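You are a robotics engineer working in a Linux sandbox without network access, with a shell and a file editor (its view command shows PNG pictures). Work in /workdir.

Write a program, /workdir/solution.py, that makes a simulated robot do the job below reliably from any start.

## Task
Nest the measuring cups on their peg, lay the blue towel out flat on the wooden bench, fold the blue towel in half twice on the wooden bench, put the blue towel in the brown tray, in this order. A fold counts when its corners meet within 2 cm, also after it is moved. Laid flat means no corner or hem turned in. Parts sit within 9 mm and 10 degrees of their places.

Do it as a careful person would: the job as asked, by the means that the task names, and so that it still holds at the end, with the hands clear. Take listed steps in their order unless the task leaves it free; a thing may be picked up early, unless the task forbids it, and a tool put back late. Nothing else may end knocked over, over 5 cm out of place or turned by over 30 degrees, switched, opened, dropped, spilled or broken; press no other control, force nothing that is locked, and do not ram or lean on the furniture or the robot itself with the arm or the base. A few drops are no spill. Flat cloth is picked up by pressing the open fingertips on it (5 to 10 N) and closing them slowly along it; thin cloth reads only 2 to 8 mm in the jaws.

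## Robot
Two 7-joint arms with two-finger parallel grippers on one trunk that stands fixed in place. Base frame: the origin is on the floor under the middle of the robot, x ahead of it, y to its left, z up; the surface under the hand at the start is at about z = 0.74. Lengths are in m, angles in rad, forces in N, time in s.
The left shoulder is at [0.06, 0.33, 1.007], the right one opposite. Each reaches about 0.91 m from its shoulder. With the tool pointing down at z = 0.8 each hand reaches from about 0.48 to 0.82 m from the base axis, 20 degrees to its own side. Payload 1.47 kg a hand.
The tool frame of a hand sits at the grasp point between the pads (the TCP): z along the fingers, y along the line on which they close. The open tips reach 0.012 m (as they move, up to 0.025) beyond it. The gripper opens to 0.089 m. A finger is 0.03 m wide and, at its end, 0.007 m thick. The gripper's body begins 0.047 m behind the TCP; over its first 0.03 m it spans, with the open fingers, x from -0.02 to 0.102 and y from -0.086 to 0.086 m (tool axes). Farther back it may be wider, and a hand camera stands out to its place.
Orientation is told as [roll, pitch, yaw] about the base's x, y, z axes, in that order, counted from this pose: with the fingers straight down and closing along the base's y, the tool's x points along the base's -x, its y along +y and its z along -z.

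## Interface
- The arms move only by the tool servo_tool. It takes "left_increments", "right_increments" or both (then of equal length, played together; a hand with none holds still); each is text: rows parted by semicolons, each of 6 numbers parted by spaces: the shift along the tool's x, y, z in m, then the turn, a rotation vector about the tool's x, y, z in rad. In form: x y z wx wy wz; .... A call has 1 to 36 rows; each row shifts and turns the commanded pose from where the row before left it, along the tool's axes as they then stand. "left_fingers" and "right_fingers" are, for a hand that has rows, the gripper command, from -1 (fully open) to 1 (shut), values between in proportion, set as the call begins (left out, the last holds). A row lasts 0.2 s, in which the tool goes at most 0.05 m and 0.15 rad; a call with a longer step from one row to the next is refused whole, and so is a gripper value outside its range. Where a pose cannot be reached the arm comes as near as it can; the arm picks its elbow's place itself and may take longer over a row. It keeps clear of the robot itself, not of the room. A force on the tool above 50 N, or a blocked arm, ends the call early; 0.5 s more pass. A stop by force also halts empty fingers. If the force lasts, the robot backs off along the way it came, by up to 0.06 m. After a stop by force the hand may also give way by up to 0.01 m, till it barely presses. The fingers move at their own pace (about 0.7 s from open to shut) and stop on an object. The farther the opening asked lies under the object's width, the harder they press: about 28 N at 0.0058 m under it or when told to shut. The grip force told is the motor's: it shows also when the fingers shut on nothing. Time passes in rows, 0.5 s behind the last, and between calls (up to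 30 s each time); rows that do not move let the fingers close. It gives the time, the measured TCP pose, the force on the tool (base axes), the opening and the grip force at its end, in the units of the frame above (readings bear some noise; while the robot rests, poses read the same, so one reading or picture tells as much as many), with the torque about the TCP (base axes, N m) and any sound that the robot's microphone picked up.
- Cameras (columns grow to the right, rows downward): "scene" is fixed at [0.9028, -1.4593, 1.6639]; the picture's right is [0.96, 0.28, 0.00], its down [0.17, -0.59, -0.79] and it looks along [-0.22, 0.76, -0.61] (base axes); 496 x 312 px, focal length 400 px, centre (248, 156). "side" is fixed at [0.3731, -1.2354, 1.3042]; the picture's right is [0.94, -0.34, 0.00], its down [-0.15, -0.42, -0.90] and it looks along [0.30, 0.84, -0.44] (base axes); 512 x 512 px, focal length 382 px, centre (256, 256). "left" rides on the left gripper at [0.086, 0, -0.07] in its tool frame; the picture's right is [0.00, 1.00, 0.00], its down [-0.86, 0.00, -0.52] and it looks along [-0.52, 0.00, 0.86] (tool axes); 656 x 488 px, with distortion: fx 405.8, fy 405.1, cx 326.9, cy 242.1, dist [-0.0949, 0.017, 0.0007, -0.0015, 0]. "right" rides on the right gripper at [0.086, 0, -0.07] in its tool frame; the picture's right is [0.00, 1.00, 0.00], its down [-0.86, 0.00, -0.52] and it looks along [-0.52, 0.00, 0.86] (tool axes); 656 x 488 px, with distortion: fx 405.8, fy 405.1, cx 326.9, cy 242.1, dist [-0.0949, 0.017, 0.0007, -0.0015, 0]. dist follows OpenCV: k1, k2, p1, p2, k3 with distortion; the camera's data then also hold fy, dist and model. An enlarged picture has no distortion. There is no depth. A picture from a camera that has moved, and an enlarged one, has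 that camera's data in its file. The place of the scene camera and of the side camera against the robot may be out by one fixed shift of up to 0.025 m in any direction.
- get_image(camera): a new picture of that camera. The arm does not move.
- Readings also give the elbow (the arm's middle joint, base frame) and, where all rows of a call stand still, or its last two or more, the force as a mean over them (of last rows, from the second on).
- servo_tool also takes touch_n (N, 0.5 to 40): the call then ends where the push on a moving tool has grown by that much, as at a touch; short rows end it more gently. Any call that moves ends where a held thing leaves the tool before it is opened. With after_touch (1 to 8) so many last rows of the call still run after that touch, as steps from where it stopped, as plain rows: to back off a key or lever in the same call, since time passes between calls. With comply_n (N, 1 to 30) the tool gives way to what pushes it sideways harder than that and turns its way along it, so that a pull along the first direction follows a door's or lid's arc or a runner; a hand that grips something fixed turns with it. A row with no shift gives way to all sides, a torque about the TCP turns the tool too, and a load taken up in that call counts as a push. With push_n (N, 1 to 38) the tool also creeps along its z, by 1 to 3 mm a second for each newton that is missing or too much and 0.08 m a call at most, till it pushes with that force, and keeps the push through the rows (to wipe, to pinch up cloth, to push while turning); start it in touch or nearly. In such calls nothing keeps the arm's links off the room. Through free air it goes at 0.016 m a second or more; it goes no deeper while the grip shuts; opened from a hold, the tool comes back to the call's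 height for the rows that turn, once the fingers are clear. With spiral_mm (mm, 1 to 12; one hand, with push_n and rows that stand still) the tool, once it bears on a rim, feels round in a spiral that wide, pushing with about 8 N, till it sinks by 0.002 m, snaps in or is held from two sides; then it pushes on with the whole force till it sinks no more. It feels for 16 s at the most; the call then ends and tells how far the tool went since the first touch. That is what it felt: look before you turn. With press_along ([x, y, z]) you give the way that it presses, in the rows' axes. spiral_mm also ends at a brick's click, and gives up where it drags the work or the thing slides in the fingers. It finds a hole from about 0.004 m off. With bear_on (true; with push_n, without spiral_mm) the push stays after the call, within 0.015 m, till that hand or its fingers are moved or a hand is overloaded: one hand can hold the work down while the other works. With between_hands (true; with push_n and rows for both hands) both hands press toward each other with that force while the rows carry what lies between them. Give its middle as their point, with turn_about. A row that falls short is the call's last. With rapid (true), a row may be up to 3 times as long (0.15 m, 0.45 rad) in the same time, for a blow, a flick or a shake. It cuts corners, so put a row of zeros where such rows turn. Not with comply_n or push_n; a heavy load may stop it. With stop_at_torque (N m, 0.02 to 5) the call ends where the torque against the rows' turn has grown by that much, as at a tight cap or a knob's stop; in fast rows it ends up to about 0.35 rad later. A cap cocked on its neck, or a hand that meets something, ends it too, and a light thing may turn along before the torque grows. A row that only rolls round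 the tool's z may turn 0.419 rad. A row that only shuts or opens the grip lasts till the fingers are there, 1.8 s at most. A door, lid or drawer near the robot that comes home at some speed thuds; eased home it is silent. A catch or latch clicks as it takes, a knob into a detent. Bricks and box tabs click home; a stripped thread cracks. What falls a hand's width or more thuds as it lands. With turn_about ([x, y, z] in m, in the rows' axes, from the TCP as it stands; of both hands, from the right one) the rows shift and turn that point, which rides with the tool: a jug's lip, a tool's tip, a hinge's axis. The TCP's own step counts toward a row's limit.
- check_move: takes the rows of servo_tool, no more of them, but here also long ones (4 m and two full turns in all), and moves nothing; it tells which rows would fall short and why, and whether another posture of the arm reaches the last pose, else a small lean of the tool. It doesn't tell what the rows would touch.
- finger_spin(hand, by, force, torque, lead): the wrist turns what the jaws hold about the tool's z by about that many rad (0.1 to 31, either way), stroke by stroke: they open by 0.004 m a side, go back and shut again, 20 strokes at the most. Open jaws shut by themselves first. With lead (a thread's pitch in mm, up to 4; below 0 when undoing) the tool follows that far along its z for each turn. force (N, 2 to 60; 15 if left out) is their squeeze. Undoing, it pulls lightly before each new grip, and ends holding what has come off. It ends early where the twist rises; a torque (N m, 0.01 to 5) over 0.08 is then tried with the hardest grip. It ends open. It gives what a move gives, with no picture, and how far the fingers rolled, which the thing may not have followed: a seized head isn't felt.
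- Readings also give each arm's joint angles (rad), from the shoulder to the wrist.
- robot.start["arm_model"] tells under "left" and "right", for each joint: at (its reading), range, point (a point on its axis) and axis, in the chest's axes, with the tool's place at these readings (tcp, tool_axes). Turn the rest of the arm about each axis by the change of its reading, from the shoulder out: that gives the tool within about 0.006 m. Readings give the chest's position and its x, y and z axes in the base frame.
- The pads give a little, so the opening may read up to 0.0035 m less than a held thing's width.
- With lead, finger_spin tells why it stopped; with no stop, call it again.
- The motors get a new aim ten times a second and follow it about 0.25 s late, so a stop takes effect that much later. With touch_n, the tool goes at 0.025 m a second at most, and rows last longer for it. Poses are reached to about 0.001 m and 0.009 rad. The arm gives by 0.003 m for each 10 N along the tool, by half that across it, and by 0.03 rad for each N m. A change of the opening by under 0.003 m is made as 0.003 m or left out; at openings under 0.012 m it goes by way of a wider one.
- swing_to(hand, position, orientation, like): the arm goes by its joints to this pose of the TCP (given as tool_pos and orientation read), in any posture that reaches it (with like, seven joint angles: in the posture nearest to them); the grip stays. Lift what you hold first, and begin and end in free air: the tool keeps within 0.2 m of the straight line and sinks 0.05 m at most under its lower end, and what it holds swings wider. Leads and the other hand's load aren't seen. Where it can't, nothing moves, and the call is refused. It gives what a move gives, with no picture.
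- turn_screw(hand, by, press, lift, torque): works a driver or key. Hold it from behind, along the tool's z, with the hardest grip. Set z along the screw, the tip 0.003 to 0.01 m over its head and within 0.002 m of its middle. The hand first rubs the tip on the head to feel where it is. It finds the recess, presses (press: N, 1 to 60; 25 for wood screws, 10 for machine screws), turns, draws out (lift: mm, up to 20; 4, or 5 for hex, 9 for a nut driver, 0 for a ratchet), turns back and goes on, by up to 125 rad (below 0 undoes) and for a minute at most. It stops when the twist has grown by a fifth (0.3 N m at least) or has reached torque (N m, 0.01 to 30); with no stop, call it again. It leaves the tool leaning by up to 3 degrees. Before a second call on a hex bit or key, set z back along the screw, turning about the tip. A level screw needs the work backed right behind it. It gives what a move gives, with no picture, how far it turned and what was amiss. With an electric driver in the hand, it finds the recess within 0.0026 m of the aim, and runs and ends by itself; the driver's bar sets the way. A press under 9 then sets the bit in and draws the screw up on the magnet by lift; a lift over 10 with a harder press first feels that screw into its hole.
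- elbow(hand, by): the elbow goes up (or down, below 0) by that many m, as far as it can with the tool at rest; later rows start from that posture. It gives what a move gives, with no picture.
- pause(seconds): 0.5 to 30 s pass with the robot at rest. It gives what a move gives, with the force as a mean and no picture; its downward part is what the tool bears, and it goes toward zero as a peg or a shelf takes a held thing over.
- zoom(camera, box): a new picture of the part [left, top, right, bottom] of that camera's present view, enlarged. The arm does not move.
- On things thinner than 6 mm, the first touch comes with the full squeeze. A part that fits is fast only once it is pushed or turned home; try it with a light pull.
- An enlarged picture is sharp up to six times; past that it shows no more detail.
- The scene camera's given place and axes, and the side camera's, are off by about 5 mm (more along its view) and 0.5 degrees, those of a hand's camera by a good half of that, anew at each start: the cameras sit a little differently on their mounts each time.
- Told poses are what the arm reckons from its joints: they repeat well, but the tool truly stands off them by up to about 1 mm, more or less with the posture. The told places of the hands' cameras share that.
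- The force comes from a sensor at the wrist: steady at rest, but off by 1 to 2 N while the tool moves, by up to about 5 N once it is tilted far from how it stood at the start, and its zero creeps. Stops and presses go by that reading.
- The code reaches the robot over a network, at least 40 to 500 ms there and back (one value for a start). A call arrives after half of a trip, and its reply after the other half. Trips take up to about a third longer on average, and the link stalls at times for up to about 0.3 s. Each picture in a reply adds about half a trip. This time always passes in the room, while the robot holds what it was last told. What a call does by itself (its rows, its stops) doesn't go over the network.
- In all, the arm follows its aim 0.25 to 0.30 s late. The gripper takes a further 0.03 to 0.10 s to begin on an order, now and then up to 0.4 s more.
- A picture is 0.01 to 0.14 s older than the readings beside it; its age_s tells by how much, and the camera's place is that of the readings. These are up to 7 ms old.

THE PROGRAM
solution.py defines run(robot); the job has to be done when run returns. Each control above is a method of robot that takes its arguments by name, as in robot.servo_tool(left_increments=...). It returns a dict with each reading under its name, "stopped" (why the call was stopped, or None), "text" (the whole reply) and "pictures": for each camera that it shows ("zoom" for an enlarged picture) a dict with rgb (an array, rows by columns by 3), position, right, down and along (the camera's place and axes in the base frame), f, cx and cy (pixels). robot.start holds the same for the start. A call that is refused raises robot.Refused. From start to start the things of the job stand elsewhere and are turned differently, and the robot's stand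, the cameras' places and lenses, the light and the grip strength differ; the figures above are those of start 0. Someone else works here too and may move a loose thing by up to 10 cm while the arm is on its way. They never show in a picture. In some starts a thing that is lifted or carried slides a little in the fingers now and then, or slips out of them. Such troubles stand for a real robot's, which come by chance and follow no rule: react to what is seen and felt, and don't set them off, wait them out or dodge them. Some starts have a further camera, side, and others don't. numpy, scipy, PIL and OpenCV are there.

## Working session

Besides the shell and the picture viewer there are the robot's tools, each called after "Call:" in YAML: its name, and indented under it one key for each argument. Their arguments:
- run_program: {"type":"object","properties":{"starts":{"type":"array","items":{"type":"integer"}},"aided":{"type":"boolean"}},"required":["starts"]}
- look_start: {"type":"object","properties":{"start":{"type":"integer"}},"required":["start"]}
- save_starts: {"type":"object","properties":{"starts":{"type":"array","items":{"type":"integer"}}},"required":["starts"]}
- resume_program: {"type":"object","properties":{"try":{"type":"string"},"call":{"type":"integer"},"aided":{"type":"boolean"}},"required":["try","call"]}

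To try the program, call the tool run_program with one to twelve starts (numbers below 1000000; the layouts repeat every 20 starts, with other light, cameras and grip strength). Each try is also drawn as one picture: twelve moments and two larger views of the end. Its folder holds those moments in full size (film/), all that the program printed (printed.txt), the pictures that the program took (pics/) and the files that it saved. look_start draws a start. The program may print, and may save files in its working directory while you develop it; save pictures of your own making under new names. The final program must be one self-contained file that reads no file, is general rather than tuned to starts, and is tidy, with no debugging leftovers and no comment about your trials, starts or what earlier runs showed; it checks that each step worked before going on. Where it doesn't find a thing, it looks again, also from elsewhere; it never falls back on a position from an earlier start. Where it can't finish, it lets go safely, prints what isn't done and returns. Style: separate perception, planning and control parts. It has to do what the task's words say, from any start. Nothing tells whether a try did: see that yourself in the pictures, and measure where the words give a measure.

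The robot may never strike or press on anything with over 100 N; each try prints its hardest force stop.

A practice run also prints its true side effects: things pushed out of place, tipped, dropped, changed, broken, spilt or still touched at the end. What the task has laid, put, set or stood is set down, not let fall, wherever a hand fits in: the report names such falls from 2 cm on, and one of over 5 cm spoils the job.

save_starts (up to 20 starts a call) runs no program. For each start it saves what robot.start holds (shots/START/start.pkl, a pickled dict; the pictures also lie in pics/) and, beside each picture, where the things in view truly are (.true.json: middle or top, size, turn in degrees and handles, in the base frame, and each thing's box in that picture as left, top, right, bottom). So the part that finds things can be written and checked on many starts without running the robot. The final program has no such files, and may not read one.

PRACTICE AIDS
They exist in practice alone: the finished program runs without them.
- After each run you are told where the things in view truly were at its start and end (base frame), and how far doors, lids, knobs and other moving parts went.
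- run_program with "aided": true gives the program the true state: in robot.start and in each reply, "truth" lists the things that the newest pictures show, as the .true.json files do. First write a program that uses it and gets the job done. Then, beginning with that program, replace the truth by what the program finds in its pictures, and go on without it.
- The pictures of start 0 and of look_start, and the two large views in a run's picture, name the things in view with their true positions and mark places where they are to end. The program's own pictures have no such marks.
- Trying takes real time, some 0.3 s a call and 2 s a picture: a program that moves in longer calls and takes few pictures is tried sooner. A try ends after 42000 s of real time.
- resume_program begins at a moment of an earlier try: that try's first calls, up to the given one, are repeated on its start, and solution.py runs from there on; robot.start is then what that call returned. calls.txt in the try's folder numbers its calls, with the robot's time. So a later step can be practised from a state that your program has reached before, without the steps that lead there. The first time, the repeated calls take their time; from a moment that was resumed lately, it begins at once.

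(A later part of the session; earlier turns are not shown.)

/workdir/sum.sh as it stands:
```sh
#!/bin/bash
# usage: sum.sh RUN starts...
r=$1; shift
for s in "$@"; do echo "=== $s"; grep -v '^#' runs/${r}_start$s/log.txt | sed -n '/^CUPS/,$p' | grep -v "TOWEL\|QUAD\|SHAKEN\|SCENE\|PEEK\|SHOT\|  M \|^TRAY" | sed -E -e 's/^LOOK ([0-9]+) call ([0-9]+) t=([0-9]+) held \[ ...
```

```bash
cd /workdir && ./sum.sh 041 57 62 52 | cut -c1-200
```

```text
=== 57
CUPS True ATTEMPT 0 lane -0.060 width 0.447 [ 0.481 -0.04 ] 0.0
L1 c98 o0.28  blind 0.82 f [-1,-1] P0.0052/0.0032 S0.331
L2 c121 o0.47  edge -0.24 f [1,1] P0.0032/0.0028 S0.261
L3 c142 o0.5  hem -0.82 f [1,1] P0.0028/0.002 S0.274  COVER 1.00 False
L4 c162 o0.79  smooth far [([142., 23.]),([148.,-17.])]  NO WAY
L5 c164 o0.79  hem -0.29 f [-1,-1] P0.0028/0.0028 S0.275  COVER 1.00 True
L6 c183 o0.62  smooth far [([179., 21.]),([177.,-19.])]  NO WAY
L7 c185 o0.62  hem -0.42 f [-1,-1] P0.0052/0.0032 S0.254  COVER 1.00 False
L8 c205 o0.64  smooth far [([154., 32.]),([157., -8.])]  NO WAY
L9 c207 o0.64  hem -0.35 f [-1,-1] P0.0043/0.0024 S0.258  COVER 1.00 True
L10 c226 o0.74  smooth far [([150., -0.]),([167., 16.])]
L11 c235 o0.99  CORNERS [[3,-1,2],[4,3,0],[3,0,1],[-3,6,9]] near [1,2] flat True  smooth near [([-5.,-1.]),([-5., 0.])]
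L12 c242 o1.0  CORNERS [[3,-2,2],[4,2,0],[3,1,3],[-1,6,9]] near [1,2] flat True  CURLS [4,3,8,3]  fold1 P0.0028/0.0028
L13 c272 o0.5 ERR fold1 max4 339 top 0.751 RESULT 1 -> 2 t=519 blue short [8,13] tray 0.00  fold2  CLOSED 0.0043  CLASP 0.0043
L14 c302 o0.26 ERR fold2 max4 51 top 0.762 RESULT 2 -> 3 t=570 blue short [13] tray 0.00  carry [ 0.53 -0.047] [0.997 0.077]  SCOOP 0.0056
L15 c322 o0.26 ERR tray max4 13 top 0.762 RESULT 3 -> 4 t=604 blue short [10] tray 1.00  FORCED redo ATTEMPT 1 lane -0.060 width 0.447 [ 0.481 -0.04 ] 0.0
L16 c326 o0.26  edge 1.34 f [1,1] lean [(0.3),(0.0)] P0.0/0.0069
L17 c342 o0.25  blind 1.40 f [-1,-1] lean [(0.3),(0.0)] P0.0028/0.0043 S0.193
L18 c363 o0.27  edge -0.11 f [-1,-1] P0.0028/0.0132 S0.173
L19 c384 o0.25  edge -0.07 f [-1,-1] P0.0028/0.0071 S0.188
L20 c405 o0.24  edge -0.02 f [-1,-1] P0.0028/0.0069 S0.202
L21 c426 o0.24  edge -0.12 f [-1,-1] P0.0036/0.0127 S0.189
L22 c447 o0.24  edge -0.10 f [-1,-1] P0.0032/0.0071 S0.213
L23 c468 o0.22  edge -0.09 f [-1,-1] P0.0028/0.0069 S0.192
L24 c489 o0.22  edge -0.12 f [-1,-1] P0.0028/0.0071 S0.192
L25 c510 o0.22  edge -0.12 f [-1,-1] P0.0028/0.008 S0.167
L26 c531 o0.21  edge 0.04 f [-1,-1] P0.0028/0.008 S0.168
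L27 c552 o0.21  edge 0.13 f [-1,-1] P0.006/0.0076 S0.143
L28 c573 o0.19  edge 0.10 f [-1,-1] P0.006/0.0084 S0.17
L29 c594 o0.18  edge -0.07 f [-1,-1] P0.0048/0.0136 S0.159
L30 c615 o0.18  blind 0.75 f [-1,-1] P0.0041/0.0104 S0.152
L31 c636 o0.19  edge 0.17 f [-1,-1] P0.0041/0.0108 S0.195
L32 c657 o0.16  edge 0.02 f [-1,-1] P0.0036/0.0148 S0.166
L33 c678 o0.16  blind 0.87 f [-1,-1] P0.006/0.0104 S0.154
L34 c699 o0.17  edge 0.40 f [-1,-1] P0.0043/0.0108 S0.165
L35 c720 o0.18  blind 0.77 f [-1,-1] P0.0043/0.0125 S0.164
L36 c741 o0.17  blind 1.22 f [-1,-1] P0.0048/0.012 S0.159
L37 c762 o0.17  blind 1.03 f [-1,-1] P0.0056/0.0125 S0.154
L38 c783 o0.16  blind 1.17 f [-1,-1] P0.006/0.012 S0.161
L39 c804 o0.15  blind 1.25 f [-1,-1] P0.012/0.0048 S0.127
L40 c825 o0.21  edge 0.26 f [1,1] P0.0036/0.0032 S0.223
L41 c846 o0.3  edge 0.13 f [-1,-1] P0.0036/0.0032 S0.165
L42 c867 o0.41  edge -0.13 f [-1,-1] P0.0032/0.0032 S0.182
L43 c888 o0.38  edge -0.08 f [-1,-1] P0.0043/0.0036 S0.174
L44 c909 o0.35  hem -0.21 f [-1,-1] P0.0028/0.0028 S0.296  COVER 1.00 False
L45 c929 o0.73  smooth far [([163., 1.]),([166.,-11.])] END ('lay the towel flat','fold the towel in half','fold it in half again','put the towel in the tray') t=1920 

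=== 62
CUPS True ATTEMPT 0 lane -0.088 width 0.412 [ 0.484 -0.088] 0.0
L1 c113 o0.27  blind 0.82 f [-1,-1] P0.0036/0.0052 S0.335
L2 c135 o0.42  edge 0.23 f [1,1] P0.0048/0.0032
L3 c155 o0.39  blind 0.61 f [1,1] P0.0028/0.0024 S0.327
L4 c176 o0.64  blind 0.68 f [-1,-1] P0.002/0.0024 S0.249
L5 c197 o0.77  edge -0.17 f [1,1] P0.0024/0.0024 S0.308
L6 c218 o0.74  hem -0.87 f [1,1] P0.002/0.0028 S0.296  COVER 1.00 True
L7 c239 o0.79  smooth far [([151., 10.]),([148., 3.])]
L8 c248 o1.0  CORNERS [[1,1,0],[7,10,2],[5,1,2],[1,-2,0]] near [1,2] flat True  smooth near [([-5.,-2.]),([-5., 2.])]
L9 c255 o1.0  CORNERS [[1,2,0],[5,10,1],[3,1,1],[2,-1,0]] near [1,2] flat True  CURLS [12,4,2,0]  fold1 P0.0028/0.0032
L10 c285 o0.5 ERR fold1 max4 339 top 0.762 RESULT 1 -> 0 t=533 blue short [10,8] tray 0.00 ATTEMPT 1 lane -0.088 width 0.412 [ 0.484 -0.088] 0.0
L11 c287 o0.5  hem -0.94 f [1,1] P0.0028/0.0044 S0.298
L12 c309 o0.29  edge 0.23 f [-1,-1] P0.0044/0.002 S0.273
L13 c330 o0.6  edge -0.19 f [-1,-1] P0.002/0.0104 S0.242
L14 c351 o0.49  edge -0.23 f [-1,-1] P0.0028/0.0112 S0.234
L15 c372 o0.46  edge -0.22 f [1,1] P0.0076/0.0032 S0.272
L16 c393 o0.67  hem -0.91 f [1,1] P0.0/0.0032
L17 c407 o0.67  edge -0.23 f [1,1] P0.006/0.0024 S0.23
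L18 c428 o0.65  edge -0.14 f [1,1] P0.0072/0.0032 S0.276
L19 c449 o0.63  hem -0.93 f [1,1] P0.0028/0.002 S0.298  COVER 1.00 True
L20 c472 o0.85  smooth far [([118., 17.]),([116., 11.])]
L21 c479 o0.99  CORNERS [[4,7,0],[6,1,0],[2,7,12],[-2,6,-4]] near [0,3] flat False  edge -0.20 f [1,1] P0.0028/0.0024 S0.261
L22 c500 o0.64  hem -0.41 f [-1,-1] P0.0028/0.0032 S0.296  COVER 1.00 True
L23 c519 o0.75  smooth far [([169., -6.]),([157., -2.])]
L24 c528 o1.0  CORNERS [[-3,0,4],[11,-1,4],[6,4,0],[-4,1,1]] near [1,2] flat True  smooth near [([-4.,-2.]),([-6., 2.])]
L25 c535 o1.0  CORNERS [[-2,0,5],[11,0,4],[5,5,0],[-3,2,1]] near [1,2] flat True  CURLS [8,10,2,1]  fold1 P0.0032/0.0028
L26 c567 o0.51 ERR fold1 max4 342 top 0.752 RESULT 1 -> 2 t=1108 blue short [8,13] tray 0.00  fold2  CLOSED 0.0028  CLASP 0.0044
L27 c597 o0.26 ERR fold2 max4 14 top 0.766 RESULT 2 -> 0 t=1160 blue short [8] tray 0.00 ATTEMPT 2 lane -0.088 width 0.412 [ 0.484 -0.088] 0.0
L28 c599 o0.26  edge -0.18 f [1,1] P0.0064/0.0032 S0.193
L29 c620 o0.43  hem -0.48 f [-1,-1] P0.002/0.0024 S0.296
L30 c640 o0.45  hem -0.43 f [-1,-1] P0.0/0.0
L31 c655 o0.45  edge -0.08 f [-1,-1] P0.004/0.0024 S0.189
L32 c676 o0.59  edge -0.19 f [1,1] P0.0028/0.0028 S0.25
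L33 c697 o0.71  hem -0.94 f [1,1] P0.0028/0.0016 S0.291  COVER 1.00 True
L34 c716 o0.8  smooth far [([137., -1.]),([135., -0.])]
L35 c725 o0.99  CORNERS [[11,14,10],[5,4,3],[2,-2,0],[-15,7,-1]] near [0,3] flat False  smooth near [([6.,5.]),([-16., -3.])]
L36 c732 o0.99  CORNERS [[18,-15,4],[5,9,3],[1,0,0],[-36,12,-28]] near [0,3] flat False  hem -0.94 f [-1,-1] P0.0024/0.0024 S0.296  COVER 1.00 True
L37 c751 o0.77  smooth far [([156., 2.]),([157., 6.])]
L38 c758 o0.95  CORNERS [[3,17,0],[3,6,0],[0,3,0],[-3,-2,0]] near [1,2] flat False  hem -0.43 f [-1,-1] P0.0024/0.002 S0.296  COVER 1.00 True
L39 c777 o0.76  smooth far [([167., 10.]),([155., 10.])]
L40 c784 o0.99  CORNERS [[-8,-54,9],[2,25,3],[2,2,0],[4,4,-1]] near [0,3] flat False  edge -0.22 f [1,1] P0.0024/0.0032 S0.266
L41 c805 o0.7  hem -0.93 f [1,1] P0.0032/0.0024 S0.295  COVER 1.00 True
L42 c825 o0.78  smooth far [([154.,-14.]),([152.,-12.])]
L43 c834 o1.0  CORNERS [[0,-1,1],[-8,12,-23],[14,11,28],[7,7,13]] near [1,2] flat False  hem -0.93 f [-1,-1] P0.0028/0.002 S0.295  COVER 1.00 True
L44 c853 o0.77  smooth far [([153., -1.]),([155., 2.])]
L45 c860 o0.95  CORNERS [[9,2,-2],[-2,3,0],[2,13,1],[-19,2,0]] near [0,3] flat False  hem -0.42 f [-1,-1] P0.0028/0.002 S0.295  COVER 1.00 True
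L46 c879 o0.77  smooth far [([168., -6.]),([162., -3.])]
L47 c886 o1.0  CORNERS [[-1,1,0],[-4,8,-8],[12,11,30],[5,8,10]] near [1,2] flat False  edge -0.24 f [-1,-1] P0.002/0.0028 S0.26
L48 c907 o0.67  hem -0.89 f [1,1] P0.0016/0.004 S0.267  COVER 1.00 True
L49 c926 o0.67  smooth far [([153., 19.]),([161.,-22.])]  NO WAY
L50 c928 o0.67  hem -0.38 f [-1,-1] P0.002/0.0052 S0.265  COVER 1.00 True
L51 c947 o0.71  smooth far [([181.,-42.]),([171.,-26.])]
L52 c957 o0.92  CORNERS [[-1,2,0],[29,45,14],[-12,63,10],[-8,10,0]] near [1,2] flat False  edge -0.25 f [-1,-1] P0.002/0.0032 S0.259
L53 c978 o0.67  edge -0.23 f [-1,-1] P0.0036/0.0028 S0.258
L54 c999 o0.56  hem -0.95 f [1,1] P0.002/0.0024 S0.296  COVER 1.00 False
L55 c1021 o0.79  smooth far [([144., 10.]),([146., 10.])]
L56 c1028 o0.95  CORNERS [[24,0,-9],[1,6,5],[4,6,0],[-23,-37,9]] near [0,3] flat False  edge -0.24 f [1,1] P0.0024/0.0024 S0.263
L57 c1049 o0.67  hem -0.45 f [-1,-1] P0.0028/0.0028 S0.296  COVER 1.00 True END ('lay the towel flat','fold the towel in half','fold it in half again','put the towel in the tray') t=2162 

=== 52
CUPS True ATTEMPT 0 lane -0.094 width 0.534 [ 0.481 -0.054] 0.0
L1 c139 o0.3  blind 1.07 f [-1,-1] lean [(0.07),(0.0)] P0.0028/0.0028 S0.267
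L2 c160 o0.42  edge 0.13 f [1,1] P0.0028/0.0028 S0.336
L3 c181 o0.49  hem -0.41 f [-1,-1] P0.0016/0.0032
L4 c201 o0.45  edge 0.17 f [-1,-1] P0.0037/0.0021 S0.233
L5 c222 o0.68  hem -0.82 f [1,1] P0.0023/0.0023 S0.215  COVER 1.00 True
L6 c241 o0.7  smooth far [([163.,-12.]),([165.,-10.])]
L7 c248 o0.91  CORNERS [[14,53,0],[20,15,0],[7,3,0],[8,4,1]] near [0,3] flat False  hem -0.82 f [-1,-1] P0.0021/0.0028 S0.295  COVER 0.98 True
L8 c267 o0.73  smooth far [([160., 31.]),([187., 66.])]
L9 c277 o1.0  CORNERS [[15,16,0],[3,3,7],[3,2,4],[8,-3,1]] near [1,2] flat False  hem -0.68 f [1,1] P0.0007/0.0032
L10 c293 o0.96  CORNERS [[-4,16,0],[8,10,-14],[4,1,1],[6,-1,1]] near [1,2] flat False  edge 0.08 f [-1,-1] lean [(0.3),(0.0)] P0.0028/0.0023 S0.264
L11 c314 o0.72  hem -0.39 f [-1,-1] P0.0028/0.0037 S0.28  COVER 1.00 True
L12 c335 o0.74  smooth far [([168.,-24.]),([169.,-22.])]
L13 c346 o1.0  CORNERS [[2,5,6],[20,19,0],[-3,1,0],[10,4,4]] near [0,3] flat False  smooth near [([-6.,-3.]),([-4., 4.])]
L14 c355 o1.0  CORNERS [[1,5,6],[21,19,0],[-1,3,0],[8,4,2]] near [0,3] flat False  hem -0.85 f [-1,-1] P0.0021/0.0021 S0.295  COVER 1.00 True
L15 c375 o0.73  smooth far [([142., 12.]),([167., -8.])]
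L16 c384 o0.98  CORNERS [[-2,1,0],[8,10,10],[6,5,0],[23,41,0]] near [1,2] flat False  hem -0.91 f [1,1] P0.0023/0.0028 S0.296  COVER 1.00 True
L17 c403 o0.8  smooth far [([141., 8.]),([141., 7.])]
L18 c410 o1.0  CORNERS [[0,0,0],[12,13,14],[3,3,0],[18,31,0]] near [1,2] flat False  smooth near [([-6.,-2.]),([-4., 2.])]
L19 c417 o1.0  CORNERS [[0,-1,0],[4,10,11],[2,4,0],[18,32,0]] near [1,2] flat False  edge -0.24 f [-1,-1] P0.0023/0.0028 S0.256
L20 c440 o0.71  hem -0.88 f [1,1] P0.0023/0.0032 S0.295  COVER 1.00 True
L21 c459 o0.8  smooth far [([138., 9.]),([145., 10.])]
L22 c466 o1.0  CORNERS [[0,0,0],[7,7,12],[1,3,1],[3,4,0]] near [1,2] flat True  smooth near [([-6.,-2.]),([-4., 1.])]
L23 c473 o1.0  CORNERS [[1,0,0],[5,8,11],[0,3,0],[2,4,0]] near [1,2] flat True  CURLS [11,5,0,4]  fold1 P0.0032/0.0032
L24 c503 o0.5 ERR fold1 max4 341 top 0.755 RESULT 1 -> 2 t=970 blue short [11,9] tray 0.00  FORCED redo ATTEMPT 1 lane -0.094 width 0.534 [ 0.481 -0.054] 0.0
L25 c505 o0.5  hem -0.98 f [1,1] P0.006/0.0028 S0.297
L26 c525 o0.29  blind 0.55 f [1,1] P0.0085/0.0032 S0.305
L27 c546 o0.3  blind 0.60 f [1,1] P0.0129/0.0021 S0.335
L28 c567 o0.39  edge -0.06 f [-1,-1] P0.0028/0.0028 S0.19
L29 c588 o0.46  hem -0.36 f [-1,-1] P0.0032/0.0028 S0.291  COVER 1.00 False
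L30 c610 o0.77  smooth far [([156.,-11.]),([153.,-11.])]
L31 c617 o1.0  CORNERS [[2,7,7],[2,2,0],[0,-2,0],[3,3,5]] near [0,3] flat True  smooth near [([-4.,-1.]),([-6., 2.])]
L32 c626 o1.0  CORNERS [[2,7,7],[2,2,0],[2,-2,0],[3,3,4]] near [0,3] flat True  CURLS [9,8,2,0]  fold1 P0.0028/0.0032
L33 c658 o0.51 ERR fold1 max4 341 top 0.759 RESULT 1 -> 2 t=1284 white short [6,6] tray 0.00  fold2  CLOSED 0.0023  CLASP 0.0028
L34 c688 o0.37 ERR fold2 max4 313 top 0.787 RESULT 2 -> 0 t=1343 white short [11] tray 0.00 ATTEMPT 2 lane -0.094 width 0.534 [ 0.481 -0.054] 0.0
L35 c690 o0.37  edge -0.14 f [-1,-1] P0.0039/0.0071 S0.166
L36 c711 o0.34  edge -0.06 f [-1,-1] P0.0039/0.0069 S0.148
L37 c732 o0.29  edge 0.07 f [-1,-1] P0.0039/0.0064 S0.154
L38 c753 o0.31  blind 0.78 f [-1,-1] P0.0044/0.0099 S0.156
L39 c774 o0.27  blind 0.84 f [-1,-1] P0.0028/0.0103 S0.154
L40 c795 o0.35  blind 0.70 f [1,1] P0.0023/0.0071 S0.218
L41 c816 o0.46  edge -0.14 f [-1,-1] P0.0028/0.0023 S0.162
L42 c837 o0.48  hem -0.40 f [-1,-1] P0.0028/0.0037 S0.296  COVER 1.00 False
L43 c857 o0.77  smooth far [([157., -9.]),([148.,-13.])]
L44 c865 o1.0  CORNERS [[0,1,0],[3,1,0],[3,4,0],[4,6,11]] near [1,2] flat True  smooth near [([-2.,-1.]),([-8., 2.])]
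L45 c872 o1.0  CORNERS [[0,2,0],[4,0,0],[1,5,0],[4,6,11]] near [1,2] flat True  CURLS [4,5,11,3]  fold1 P0.0032/0.0028
L46 c904 o0.5 ERR fold1 max4 340 top 0.764 RESULT 1 -> 0 t=1793 blue short [9,11] tray 0.00 ATTEMPT 3 lane -0.094 width 0.534 [ 0.481 -0.054] 0.0
L47 c906 o0.5  hem -0.93 f [1,1] P0.0039/0.0044 S0.295
L48 c926 o0.23  blind 0.50 f [1,1] P0.0028/0.0039 S0.285
L49 c947 o0.42  blind 0.56 f [1,1] P0.0028/0.012 S0.303
L50 c968 o0.75  edge 0.02 f [-1,-1] P0.0023/0.0032 S0.282
L51 c989 o0.77  edge -0.22 f [1,1] P0.0023/0.0028 S0.258
L52 c1010 o0.69  hem -0.91 f [1,1] P0.0032/0.0023 S0.287  COVER 1.00 True
L53 c1029 o0.79  smooth far [([142., 5.]),([140., 5.])]
L54 c1036 o1.0  CORNERS [[4,4,0],[2,1,0],[2,1,0],[3,7,6]] near [0,3] flat True  smooth near [([-4.,-1.]),([-6., 1.])]
L55 c1043 o1.0  CORNERS [[2,4,0],[3,1,0],[3,2,0],[1,6,4]] near [0,3] flat True  CURLS [7,7,2,2]  fold1 P0.0028/0.0028
L56 c1073 o0.51 ERR fold1 max4 336 top 0.748 RESULT 1 -> 2 t=2131 white short [7,8] tray 0.00  fold2  CLOSED 0.0044  CLASP 0.0044
L57 c1103 o0.26 ERR fold2 max4 19 top 0.768 RESULT 2 -> 3 t=2187 white short [12] tray 0.00  carry [ 0.526 -0.053] [0.995 0.1 ]  SCOOP 0.0055
L58 c1123 o0.26 ERR tray max4 16 top 0.764 RESULT 3 -> 4 t=2221 white short [10] tray 1.00 END () t=2224 
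```

```bash
cd /workdir && cat tmp/grid.py && python3 tmp/grid.py 5 320 $(for k in 09 10 20 21 34 35 36 37 38 39 40 42 43 45 47 49 51 52 55 56; do echo 041_start62/map_$k.png; done)
```

```text
import sys,cv2,numpy as np
cols=int(sys.argv[1]); w=int(sys.argv[2]); ims=[]
for f in sys.argv[3:]:
    im=cv2.imread(f if f.startswith('/') else '/workdir/runs/'+f)
    if im is None: im=np.zeros((100,100,3),np.uint8)
    im=cv2.resize(im,(w,int(im.shape[0]*w/im.shape[1])),interpolation=cv2.INTER_AREA if im.shape[1]>w else cv2.INTER_CUBIC); cv2.putText(im,f[-26:].replace('_start','s').replace('.png',''),(3,im.shape[0]-5),0,0.45,(0,255,0),1); ims.append(im)
h=max(i.shape[0] for i in ims); ims=[np.pad(i,((0,h-i.shape[0]),(0,0),(0,0))) for i in ims]; ims+=[ims[0]*0]*(-len(ims)%cols)
cv2.imwrite('/workdir/tmp/a.png',np.vstack([np.hstack(ims[i:i+cols]) for i in range(0,len(ims),cols)]))
```

View /workdir/tmp/a.png

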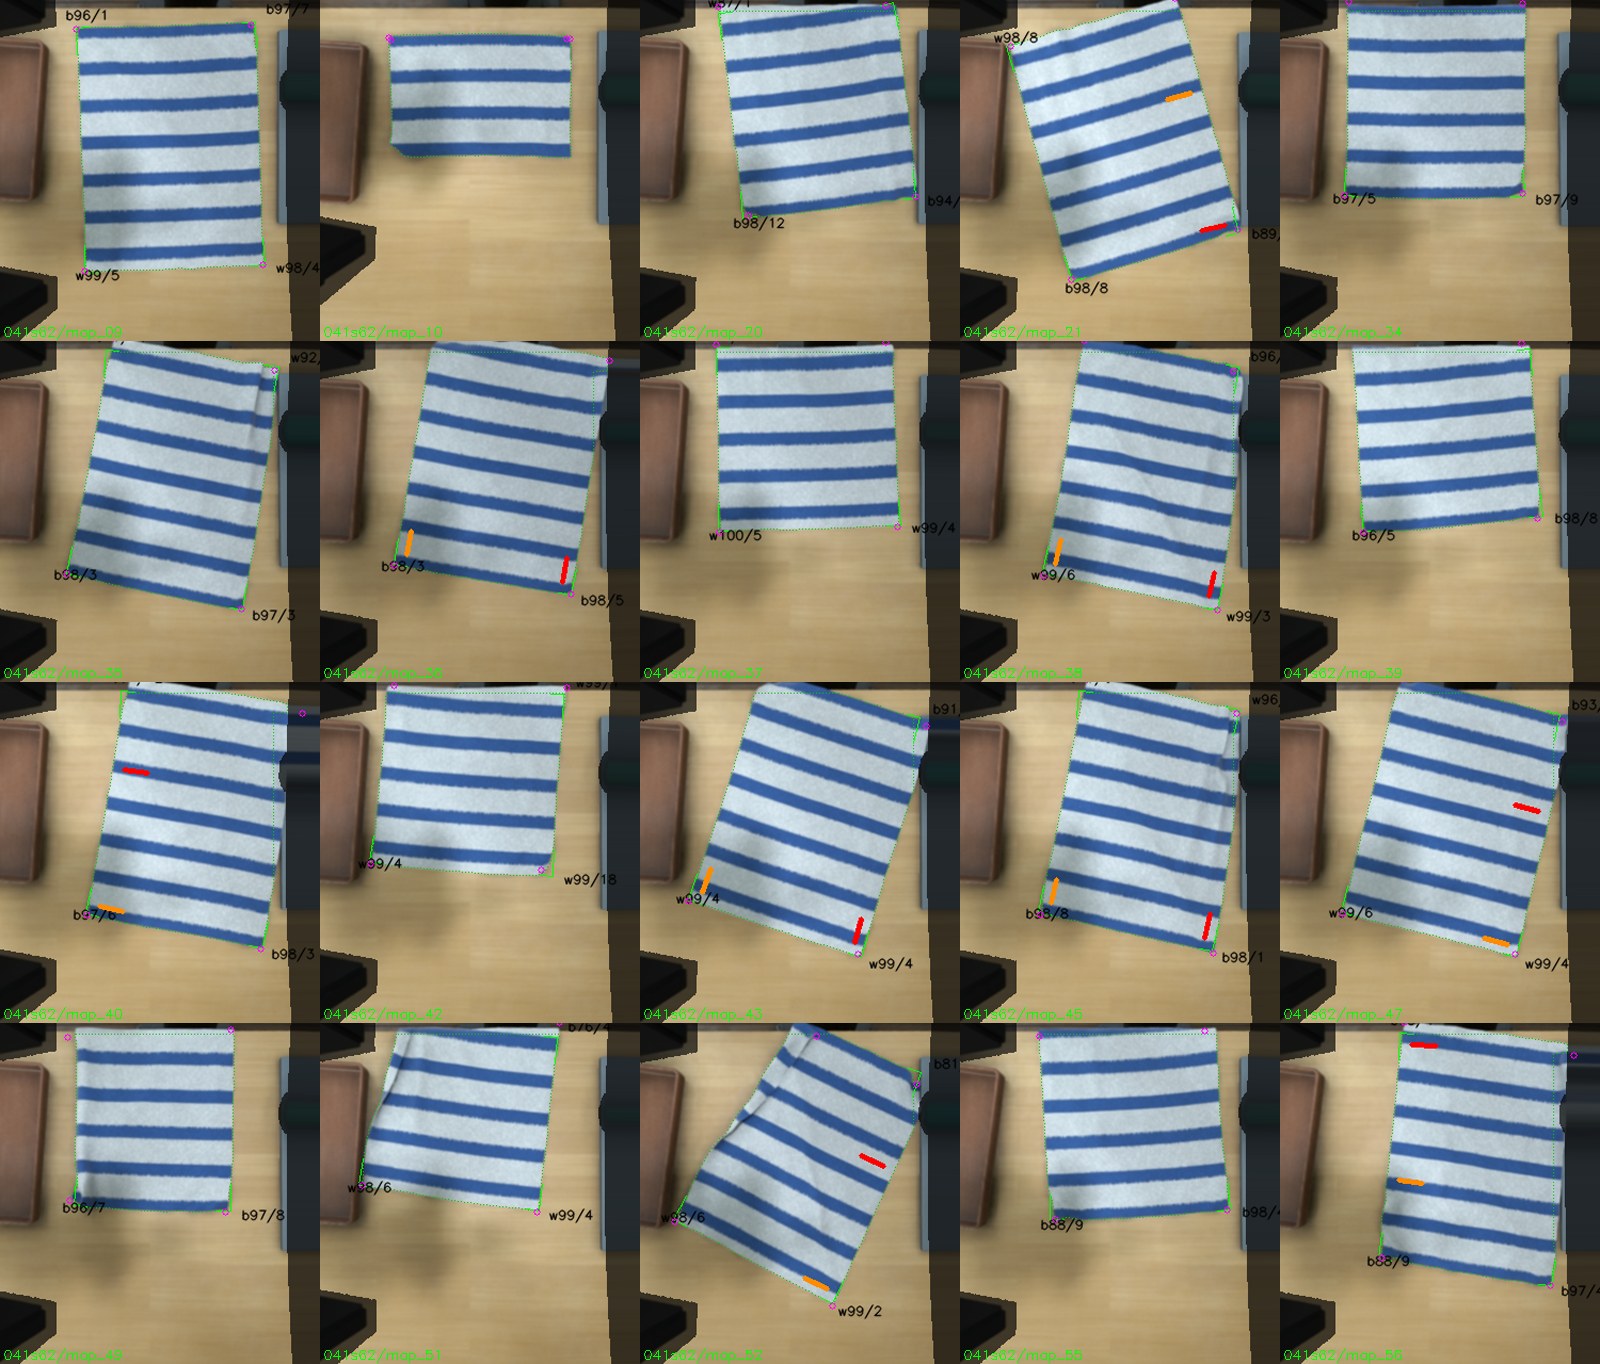

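```bash
cd /workdir && grep -n "smooth far" runs/041_start62/log.txt | head -20; awk '/smooth far/{c=9} c&&c--' runs/041_start62/log.txt | grep -v "get_image\|QUAD" | sed -E 's/ q\[[^]]*\]//g' | cut -c1-260 | head -70
```

```text
322:ACTION smooth far [array([151.,  10.]), array([148.,   3.])]
618:ACTION smooth far [array([118.,  17.]), array([116.,  11.])]
680:ACTION smooth far [array([169.,  -6.]), array([157.,  -2.])]
939:ACTION smooth far [array([137.,  -1.]), array([135.,  -0.])]
988:ACTION smooth far [array([156.,   2.]), array([157.,   6.])]
1024:ACTION smooth far [array([167.,  10.]), array([155.,  10.])]
1087:ACTION smooth far [array([154., -14.]), array([152., -12.])]
1125:ACTION smooth far [array([153.,  -1.]), array([155.,   2.])]
1161:ACTION smooth far [array([168.,  -6.]), array([162.,  -3.])]
1223:ACTION smooth far [array([153.,  19.]), array([161., -22.])]
1253:ACTION smooth far [array([181., -42.]), array([171., -26.])]
1347:ACTION smooth far [array([144.,  10.]), array([146.,  10.])]
ACTION smooth far [array([151.,  10.]), array([148.,   3.])]
#240 t=440.7 w=3 servo[12] left_fin=1.0 right_fi=1.0 l [0.505 0.063 0.857] [-0.    0.    1.61] F[-0.2 -0.1 -0.2] op0.0000/23 | r [ 0.522 -0.2    0.857] [-0.   -0.   -1.53] F[ 0.  -0.2 -0.1] op0.0000/23  
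#241 t=442.9 w=4 servo[8]  l [0.541 0.086 0.774] [0.   0.   1.61] F[-0.4 -0.1 -0.2] op0.0000/23 | r [ 0.557 -0.219  0.774] [-0.   -0.   -1.52] F[-0.3 -0.2 -0.3] op0.0000/22  
#242 t=444.6 w=5 servo[5] push_n=5 left_fin=1.0 right_fi=1.0 l [0.541 0.086 0.766] [0.   0.   1.61] F[-0.6  0.1  3.3] op0.0000/23 | r [ 0.557 -0.218  0.766] [-0.   -0.   -1.52] F[-0.8 -0.5  4.2] op0.0000/23  
#243 t=448.3 w=16 servo[16] push_n=5 l [0.693 0.096 0.766] [0.   0.   1.61] F[-1.6 -0.7  5.5] op0.0000/23 | r [ 0.706 -0.215  0.766] [-0.    0.   -1.52] F[-1.9 -0.2  6.3] op0.0000/22  
#244 t=450.3 w=4 servo[3]  l [0.693 0.097 0.895] [0.   0.   1.61] F[-0.2 -0.2  0. ] op0.0000/22 | r [ 0.705 -0.216  0.896] [ 0.   -0.   -1.52] F[-0.6 -0.1 -0.2] op0.0000/23  
#245 t=451.5 w=1 servo[2]  r [ 0.705 -0.217  0.971] [ 0.    0.   -1.52] F[-0.3  0.1  0. ] op0.0000/23  
#246 t=456.1 w=4 swing[]  r [ 0.51 -0.33  1.05] [ 0.   -0.   -3.14] F[-0.4 -0.2 -0.1] op0.0000/23  
#247 t=460.0 w=3 servo[12] right_fi=-1.0 left_fin=-1.0 l [0.359 0.399 1.079] [ 0.   -0.   -3.14] F[-0.1 -0.6 -0.1] op0.0888/0 | r [ 0.485 -0.14   1.223] [ 0.    0.37 -1.57] F[-0.3  0.  -0.2] op0.0888/0  
ACTION smooth far [array([118.,  17.]), array([116.,  11.])]
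#473 t=914.2 w=4 servo[12] left_fin=1.0 right_fi=1.0 l [0.529 0.095 0.856] [ 0.   -0.    1.69] F[-0.2 -0.6 -0.1] op0.0000/22 | r [ 0.563 -0.166  0.857] [ 0.    0.   -1.46] F[-0.3  0.1 -0.2] op0.0000/22  
#474 t=916.8 w=5 servo[8]  l [0.563 0.12  0.776] [0.   0.   1.69] F[-1.6 -2.   3.4] op0.0000/23 | r [ 0.601 -0.183  0.775] [ 0.    0.   -1.45] F[-0.3 -0.5  0.4] op0.0000/22  
#475 t=918.4 w=6 servo[5] push_n=5 left_fin=1.0 right_fi=1.0 l [0.563 0.12  0.776] [-0.    0.    1.69] F[-0.5 -1.7  3.7] op0.0000/22 | r [ 0.601 -0.183  0.766] [ 0.    0.   -1.45] F[-1.3 -0.8  3.8] op0.0000/23  
#476 t=921.4 w=14 servo[12] push_n=5 l [0.68  0.137 0.767] [0.   0.   1.69] F[ 0.  -0.5  0.1] op0.0000/22 | r [ 0.718 -0.172  0.766] [ 0.    0.   -1.45] F[-1.3 -0.7  5.3] op0.0000/22  
#477 t=923.4 w=4 servo[3]  l [0.68  0.137 0.9  ] [-0.    0.    1.69] F[ 0.  -0.5 -0.1] op0.0000/23 | r [ 0.717 -0.172  0.897] [ 0.    0.   -1.45] F[-0.3 -0.4  0. ] op0.0000/22  
#478 t=927.2 w=3 servo[12] right_fi=-1.0 left_fin=-1.0 l [0.363 0.401 1.08 ] [-0.   -0.   -3.14] F[ 0.1 -0.4  0. ] op0.0888/0 | r [ 0.485 -0.14   1.223] [-0.    0.37 -1.58] F[-0.3 -0.2  0.2] op0.0888/0  
LOOK 21 call 479 t=927 held [] area 0.998 open 0.99 [('0.98', 'white gap8 true#0 err [ 1. -8.] z0.741'), ('0.98', 'blue gap8 true#1 err [4. 1.] z0.741'), ('0.89', 'blue gap7 true#2 err [6. 2.] z0.753')] [[0.286, -0.294, 0.741], [0.724, -0.179, 0.741], [0.63, 0
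ACTION smooth far [array([169.,  -6.]), array([157.,  -2.])]
#520 t=1012.2 w=3 servo[12] left_fin=1.0 right_fi=1.0 l [0.499 0.059 0.857] [ 0.   -0.    1.55] F[-0.2 -0.5  0.4] op0.0000/22 | r [ 0.505 -0.217  0.858] [ 0.   0.  -1.6] F[-0.4  0.3  0.2] op0.0000/23  
#521 t=1015.5 w=3 servo[9]  l [0.534 0.077 0.774] [-0.   -0.    1.54] F[ 0.1 -0.4  0.2] op0.0000/22 | r [ 0.54  -0.239  0.774] [ 0.   0.  -1.6] F[-0.3 -0.2  0. ] op0.0000/23  
#522 t=1017.1 w=4 servo[5] push_n=5 left_fin=1.0 right_fi=1.0 l [0.535 0.077 0.766] [-0.   -0.    1.54] F[-1.1  0.1  5.8] op0.0000/23 | r [ 0.54  -0.239  0.766] [ 0.   0.  -1.6] F[-0.7 -0.3  3.5] op0.0000/23  
#523 t=1021.1 w=15 servo[17] push_n=5 l [0.703 0.07  0.766] [-0.   -0.    1.54] F[-1.4 -0.4  5.9] op0.0000/23 | r [ 0.696 -0.241  0.766] [ 0.   0.  -1.6] F[-1.7  0.   5.3] op0.0000/22  
#524 t=1023.1 w=4 servo[3]  l [0.702 0.072 0.895] [-0.   -0.01  1.54] F[ 0.1 -0.6  0.5] op0.0000/23 | r [ 0.696 -0.241  0.896] [ 0.  -0.  -1.6] F[-0.3  0.   0.2] op0.0000/23  
#525 t=1024.2 w=1 servo[2]  r [ 0.695 -0.24   0.97 ] [ 0.  -0.  -1.6] F[0.1 0.5 0. ] op0.0000/22  
#526 t=1028.7 w=4 swing[]  r [ 0.51  -0.331  1.05 ] [-0.    0.    3.14] F[ 0.  -0.3  0.3] op0.0000/23  
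#527 t=1032.5 w=3 servo[12] right_fi=-1.0 left_fin=-1.0 l [0.36  0.4   1.077] [ 0.   -0.   -3.14] F[-0.1 -0.5  0.4] op0.0888/0 | r [ 0.484 -0.139  1.222] [-0.    0.37 -1.57] F[-0.1 -0.1  0. ] op0.0888/0  
ACTION smooth far [array([137.,  -1.]), array([135.,  -0.])]
#717 t=1406.4 w=4 servo[12] left_fin=1.0 right_fi=1.0 l [0.529 0.038 0.859] [-0.    0.    1.57] F[ 0.2 -0.4  0. ] op0.0000/22 | r [ 0.529 -0.232  0.858] [ 0.   -0.   -1.58] F[-0.3 -0.3  1.1] op0.0000/20  
#718 t=1408.8 w=4 servo[9]  l [0.563 0.058 0.775] [0.   0.   1.57] F[ 0.  -1.1  0. ] op0.0000/23 | r [ 0.563 -0.254  0.773] [-0.   -0.   -1.58] F[-0.2 -0.1  0.6] op0.0000/20  
#719 t=1410.4 w=3 servo[5] push_n=5 left_fin=1.0 right_fi=1.0 l [0.564 0.059 0.766] [-0.    0.    1.57] F[-1.1  0.1  4.1] op0.0000/23 | r [ 0.564 -0.254  0.767] [ 0.   -0.   -1.58] F[-0.2  0.1  0.9] op0.0000/20  
#720 t=1413.8 w=9 servo[14] push_n=5 l [0.7   0.058 0.766] [-0.    0.    1.57] F[-1.6 -0.5  5.3] op0.0000/23 | r [ 0.699 -0.254  0.764] [-0.    0.   -1.57] F[-3.5 -0.3  5.2] op0.0000/20  
#721 t=1415.7 w=3 servo[3]  l [0.701 0.058 0.895] [-0.    0.    1.57] F[ 0.  -0.3  0. ] op0.0000/23 | r [ 0.699 -0.254  0.897] [ 0.   -0.   -1.58] F[-0.5 -0.4  0.8] op0.0000/20  
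#722 t=1417.6 w=1 servo[2]  l [0.7   0.059 0.954] [0.   0.   1.57] F[ 0.2 -0.7  0.4] op0.0000/23  
#723 t=1422.0 w=3 swing[]  l [0.51  0.329 1.05 ] [ 0.   -0.    3.14] F[ 0.1 -0.5  0.1] op0.0000/23  
#724 t=1425.2 w=2 servo[12] right_fi=-1.0 left_fin=-1.0 l [0.36  0.4   1.079] [0.   0.   3.14] F[-0.2 -0.5  0.1] op0.0888/0 | r [ 0.484 -0.141  1.222] [ 0.    0.37 -1.57] F[-0.1  0.   0.7] op0.0888/0  
ACTION smooth far [array([156.,   2.]), array([157.,   6.])]
#752 t=1483.1 w=4 servo[12] left_fin=1.0 right_fi=1.0 l [0.505 0.066 0.858] [0.  0.  1.6] F[-0.5 -0.4  0. ] op0.0000/23 | r [ 0.511 -0.208  0.858] [-0.   -0.   -1.54] F[-0.7 -0.2  1. ] op0.0000/23  
#753 t=1486.3 w=5 servo[9]  l [0.538 0.085 0.774] [-0.  -0.   1.6] F[-0.1 -0.6  0. ] op0.0000/22 | r [ 0.546 -0.229  0.774] [-0.    0.   -1.54] F[-0.8  0.   0.8] op0.0000/23  
#754 t=1487.9 w=4 servo[5] push_n=5 left_fin=1.0 right_fi=1.0 l [0.539 0.085 0.766] [-0.01 -0.    1.6 ] F[-1.6  0.1  5.4] op0.0000/22 | r [ 0.546 -0.229  0.768] [-0.    0.   -1.54] F[-0.4  0.2  1. ] op0.0000/23  
#755 t=1491.7 w=13 servo[16] push_n=5 l [0.696 0.086 0.766] [-0.   0.   1.6] F[-1.7 -0.3  5. ] op0.0000/22 | r [ 0.703 -0.222  0.764] [-0.    0.   -1.54] F[-3.8  0.   6.7] op0.0000/23  
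#756 t=1493.6 w=3 servo[3]  l [0.695 0.087 0.896] [-0.  -0.   1.6] F[-0.1 -0.6  0.3] op0.0000/22 | r [ 0.702 -0.223  0.897] [-0.    0.   -1.54] F[-0.9  0.1  1.1] op0.0000/23  
#757 t=1497.4 w=3 servo[12] right_fi=-1.0 left_fin=-1.0 l [0.362 0.4   1.079] [-0.   -0.    3.14] F[-0.1 -0.6  0. ] op0.0888/0 | r [ 0.483 -0.141  1.222] [ 0.    0.37 -1.57] F[0.  0.1 0.7] op0.0888/0  
LOOK 38 call 758 t=1497 held [] area 0.944 open 0.95 [('0.99', 'white gap3 true#0 err [-1. -1.] z0.741'), ('0.99', 'white gap6 true#3 err [-4. -2.] z0.741'), ('0.96', 'blue gap2 true#1 err [-9. 11.] z0.741')] [[0.705, 0.094, 0.741], [0.257, 0.124, 0.741], [0.1
ACTION smooth far [array([167.,  10.]), array([155.,  10.])]
#778 t=1539.3 w=3 servo[12] left_fin=1.0 right_fi=1.0 l [0.488 0.065 0.857] [-0.   -0.    1.63] F[ 0.2 -0.7  0.4] op0.0000/23 | r [ 0.517 -0.201  0.858] [-0.    0.   -1.51] F[-0.6 -0.1  0.7] op0.0000/21  
#779 t=1541.8 w=4 servo[9]  l [0.523 0.089 0.774] [0.   0.   1.63] F[-0.1 -0.5  0.2] op0.0000/23 | r [ 0.553 -0.221  0.774] [-0.    0.   -1.51] F[-0.5  0.2  1. ] op0.0000/22  
#780 t=1543.4 w=4 servo[5] push_n=5 left_fin=1.0 right_fi=1.0 l [0.523 0.089 0.766] [0.   0.   1.63] F[-1.  0.  4.] op0.0000/22 | r [ 0.553 -0.221  0.769] [-0.    0.   -1.51] F[-0.3  0.   0.9] op0.0000/21  
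#781 t=1547.4 w=12 servo[17] push_n=5 l [0.69  0.098 0.766] [-0.    0.01  1.63] F[-1.6 -0.6  6. ] op0.0000/22 | r [ 0.709 -0.212  0.764] [-0.    0.   -1.51] F[-3.1 -0.7  5.5] op0.0000/22  
#782 t=1549.4 w=3 servo[3]  l [0.69  0.098 0.894] [0.   0.   1.63] F[ 0.1 -0.2  0.5] op0.0000/22 | r [ 0.709 -0.212  0.897] [-0.    0.   -1.51] F[-0.5  0.4  1.1] op0.0000/22  
#783 t=1553.2 w=3 servo[12] right_fi=-1.0 left_fin=-1.0 l [0.362 0.4   1.081] [-0.   -0.    3.14] F[ 0.1 -0.7  0.4] op0.0888/0 | r [ 0.482 -0.14   1.221] [ 0.    0.37 -1.57] F[-0.4  0.1  1.1] op0.0888/0  
LOOK 40 call 784 t=1553 held [] area 0.941 open 0.99 [('0.98', 'blue gap3 true#1 err [-1.  4.] z0.744'), ('0.97', 'blue gap6 true#2 err [-3. -3.] z0.741'), ('0.91', 'blue gap12 true#3 err [ 24. -16.] z0.740')] [[0.259, 0.179, 0.75], [0.7, 0.1, 0.744], [0.637, 
ACTION smooth far [array([154., -14.]), array([152., -12.])]
#826 t=1645.1 w=3 servo[12] left_fin=1.0 right_fi=1.0 l [0.519 0.015 0.857] [-0.04  0.01  1.49] F[ 0.2 -0.3  0.8] op0.0000/23 | r [ 0.501 -0.257  0.858] [ 0.    0.   -1.65] F[-0.2  0.6  1.1] op0.0000/20  
#827 t=1647.5 w=4 servo[9]  l [0.556 0.032 0.774] [-0.05  0.02  1.49] F[ 0.  -1.1  0.3] op0.0000/22 | r [ 0.534 -0.28   0.775] [-0.   -0.   -1.65] F[-0.5  0.3  1. ] op0.0000/20  
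#828 t=1649.1 w=4 servo[5] push_n=5 left_fin=1.0 right_fi=1.0 l [0.557 0.032 0.766] [-0.05  0.02  1.49] F[-1.3 -0.3  4.6] op0.0000/22 | r [ 0.534 -0.28   0.77 ] [-0.   -0.   -1.65] F[-0.3  0.1  1. ] op0.0000/20  
#829 t=1653.0 w=12 servo[16] push_n=5 l [0.71  0.018 0.766] [-0.05  0.02  1.49] F[-1.7 -0.2  5.8] op0.0000/22 | r [ 0.685 -0.292  0.764] [-0.   -0.   -1.65] F[-2.9  0.4  4.8] op0.0000/20  
#830 t=1654.9 w=3 servo[3]  l [0.709 0.019 0.895] [-0.05  0.02  1.49] F[-0.4  0.3  0.4] op0.0000/23 | r [ 0.685 -0.292  0.899] [-0.   -0.   -1.65] F[-1.1 -0.1  1.2] op0.0000/20  
#831 t=1656.3 w=1 servo[2]  l [0.707 0.019 0.923] [-0.05  0.02  1.49] F[ 0.  -0.7  0.6] op0.0000/23  
#832 t=1660.7 w=4 swing[]  l [0.51  0.33  1.049] [ 0.   -0.   -3.14] F[ 0.  -0.5  0.1] op0.0000/23  
#833 t=1664.5 w=3 servo[12] right_fi=-1.0 left_fin=-1.0 l [0.359 0.4   1.08 ] [ 0.    0.   -3.14] F[ 0.  -0.8  0.6] op0.0888/0 | r [ 0.484 -0.14   1.222] [ 0.    0.37 -1.57] F[0.2 0.2 0.7] op0.0888/0  
ACTION smooth far [array([153.,  -1.]), array([155.,   2.])]
#854 t=1707.2 w=3 servo[12] left_fin=1.0 right_fi=1.0 l [0.511 0.061 0.857] [ 0.   -0.    1.58] F[-0.2 -0.4  0.3] op0.0000/21 | r [ 0.51  -0.214  0.857] [ 0.    0.   -1.57] F[-0.2  0.2  0.6] op0.0000/21  
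#855 t=1710.2 w=4 servo[8]  l [0.545 0.08  0.774] [ 0.   -0.    1.58] F[ 0.1 -0.4  0.4] op0.0000/21 | r [ 0.545 -0.235  0.774] [ 0.   -0.   -1.57] F[-0.7  0.1  1.2] op0.0000/21  
#856 t=1711.8 w=3 servo[5] push_n=5 left_fin=1.0 right_fi=1.0 l [0.546 0.08  0.766] [ 0.   -0.    1.58] F[-0.5  0.   4. ] op0.0000/21 | r [ 0.545 -0.235  0.769] [ 0.   -0.   -1.57] F[-0.3  0.3  1. ] op0.0000/20  
#857 t=1715.6 w=13 servo[16] push_n=5 l [0.699 0.079 0.766] [-0.    0.    1.58] F[-1.8 -0.4  5.7] op0.0000/21 | r [ 0.7   -0.233  0.764] [-0.   -0.   -1.57] F[-2.7  0.   4.5] op0.0000/21  
#858 t=1717.5 w=3 servo[3]  l [0.699 0.079 0.895] [ 0.   -0.    1.58] F[ 0.3 -0.5  0.1] op0.0000/21 | r [ 0.7   -0.233  0.898] [ 0.   -0.   -1.57] F[-0.2  0.3  1.2] op0.0000/21  
#859 t=1721.3 w=3 servo[12] right_fi=-1.0 left_fin=-1.0 l [0.361 0.401 1.078] [ 0.   -0.    3.14] F[-0.2 -0.7  0.2] op0.0888/0 | r [ 0.484 -0.141  1.223] [ 0.    0.37 -1.57] F[-0.4  0.1  1.3] op0.0888/0  
LOOK 45 call 860 t=1721 held [] area 0.945 open 0.95 [('0.98', 'blue gap1 true#2 err [-3. -1.] z0.742'), ('0.98', 'blue gap8 true#1 err [-5. -5.] z0.741'), ('0.96', 'white gap12 true#3 err [-8.  4.] z0.741'), ('0.76', 'blue gap8 true#0 err [ 22. -15.] z0.739')
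ACTION smooth far [array([168.,  -6.]), array([162.,  -3.])]
#880 t=1764.9 w=3 servo[12] left_fin=1.0 right_fi=1.0 l [0.499 0.035 0.858] [0.   0.   1.54] F[ 0.2 -0.5  0.3] op0.0000/20 | r [ 0.497 -0.238  0.857] [-0.   0.  -1.6] F[-0.2  0.2  1.1] op0.0000/23  
```

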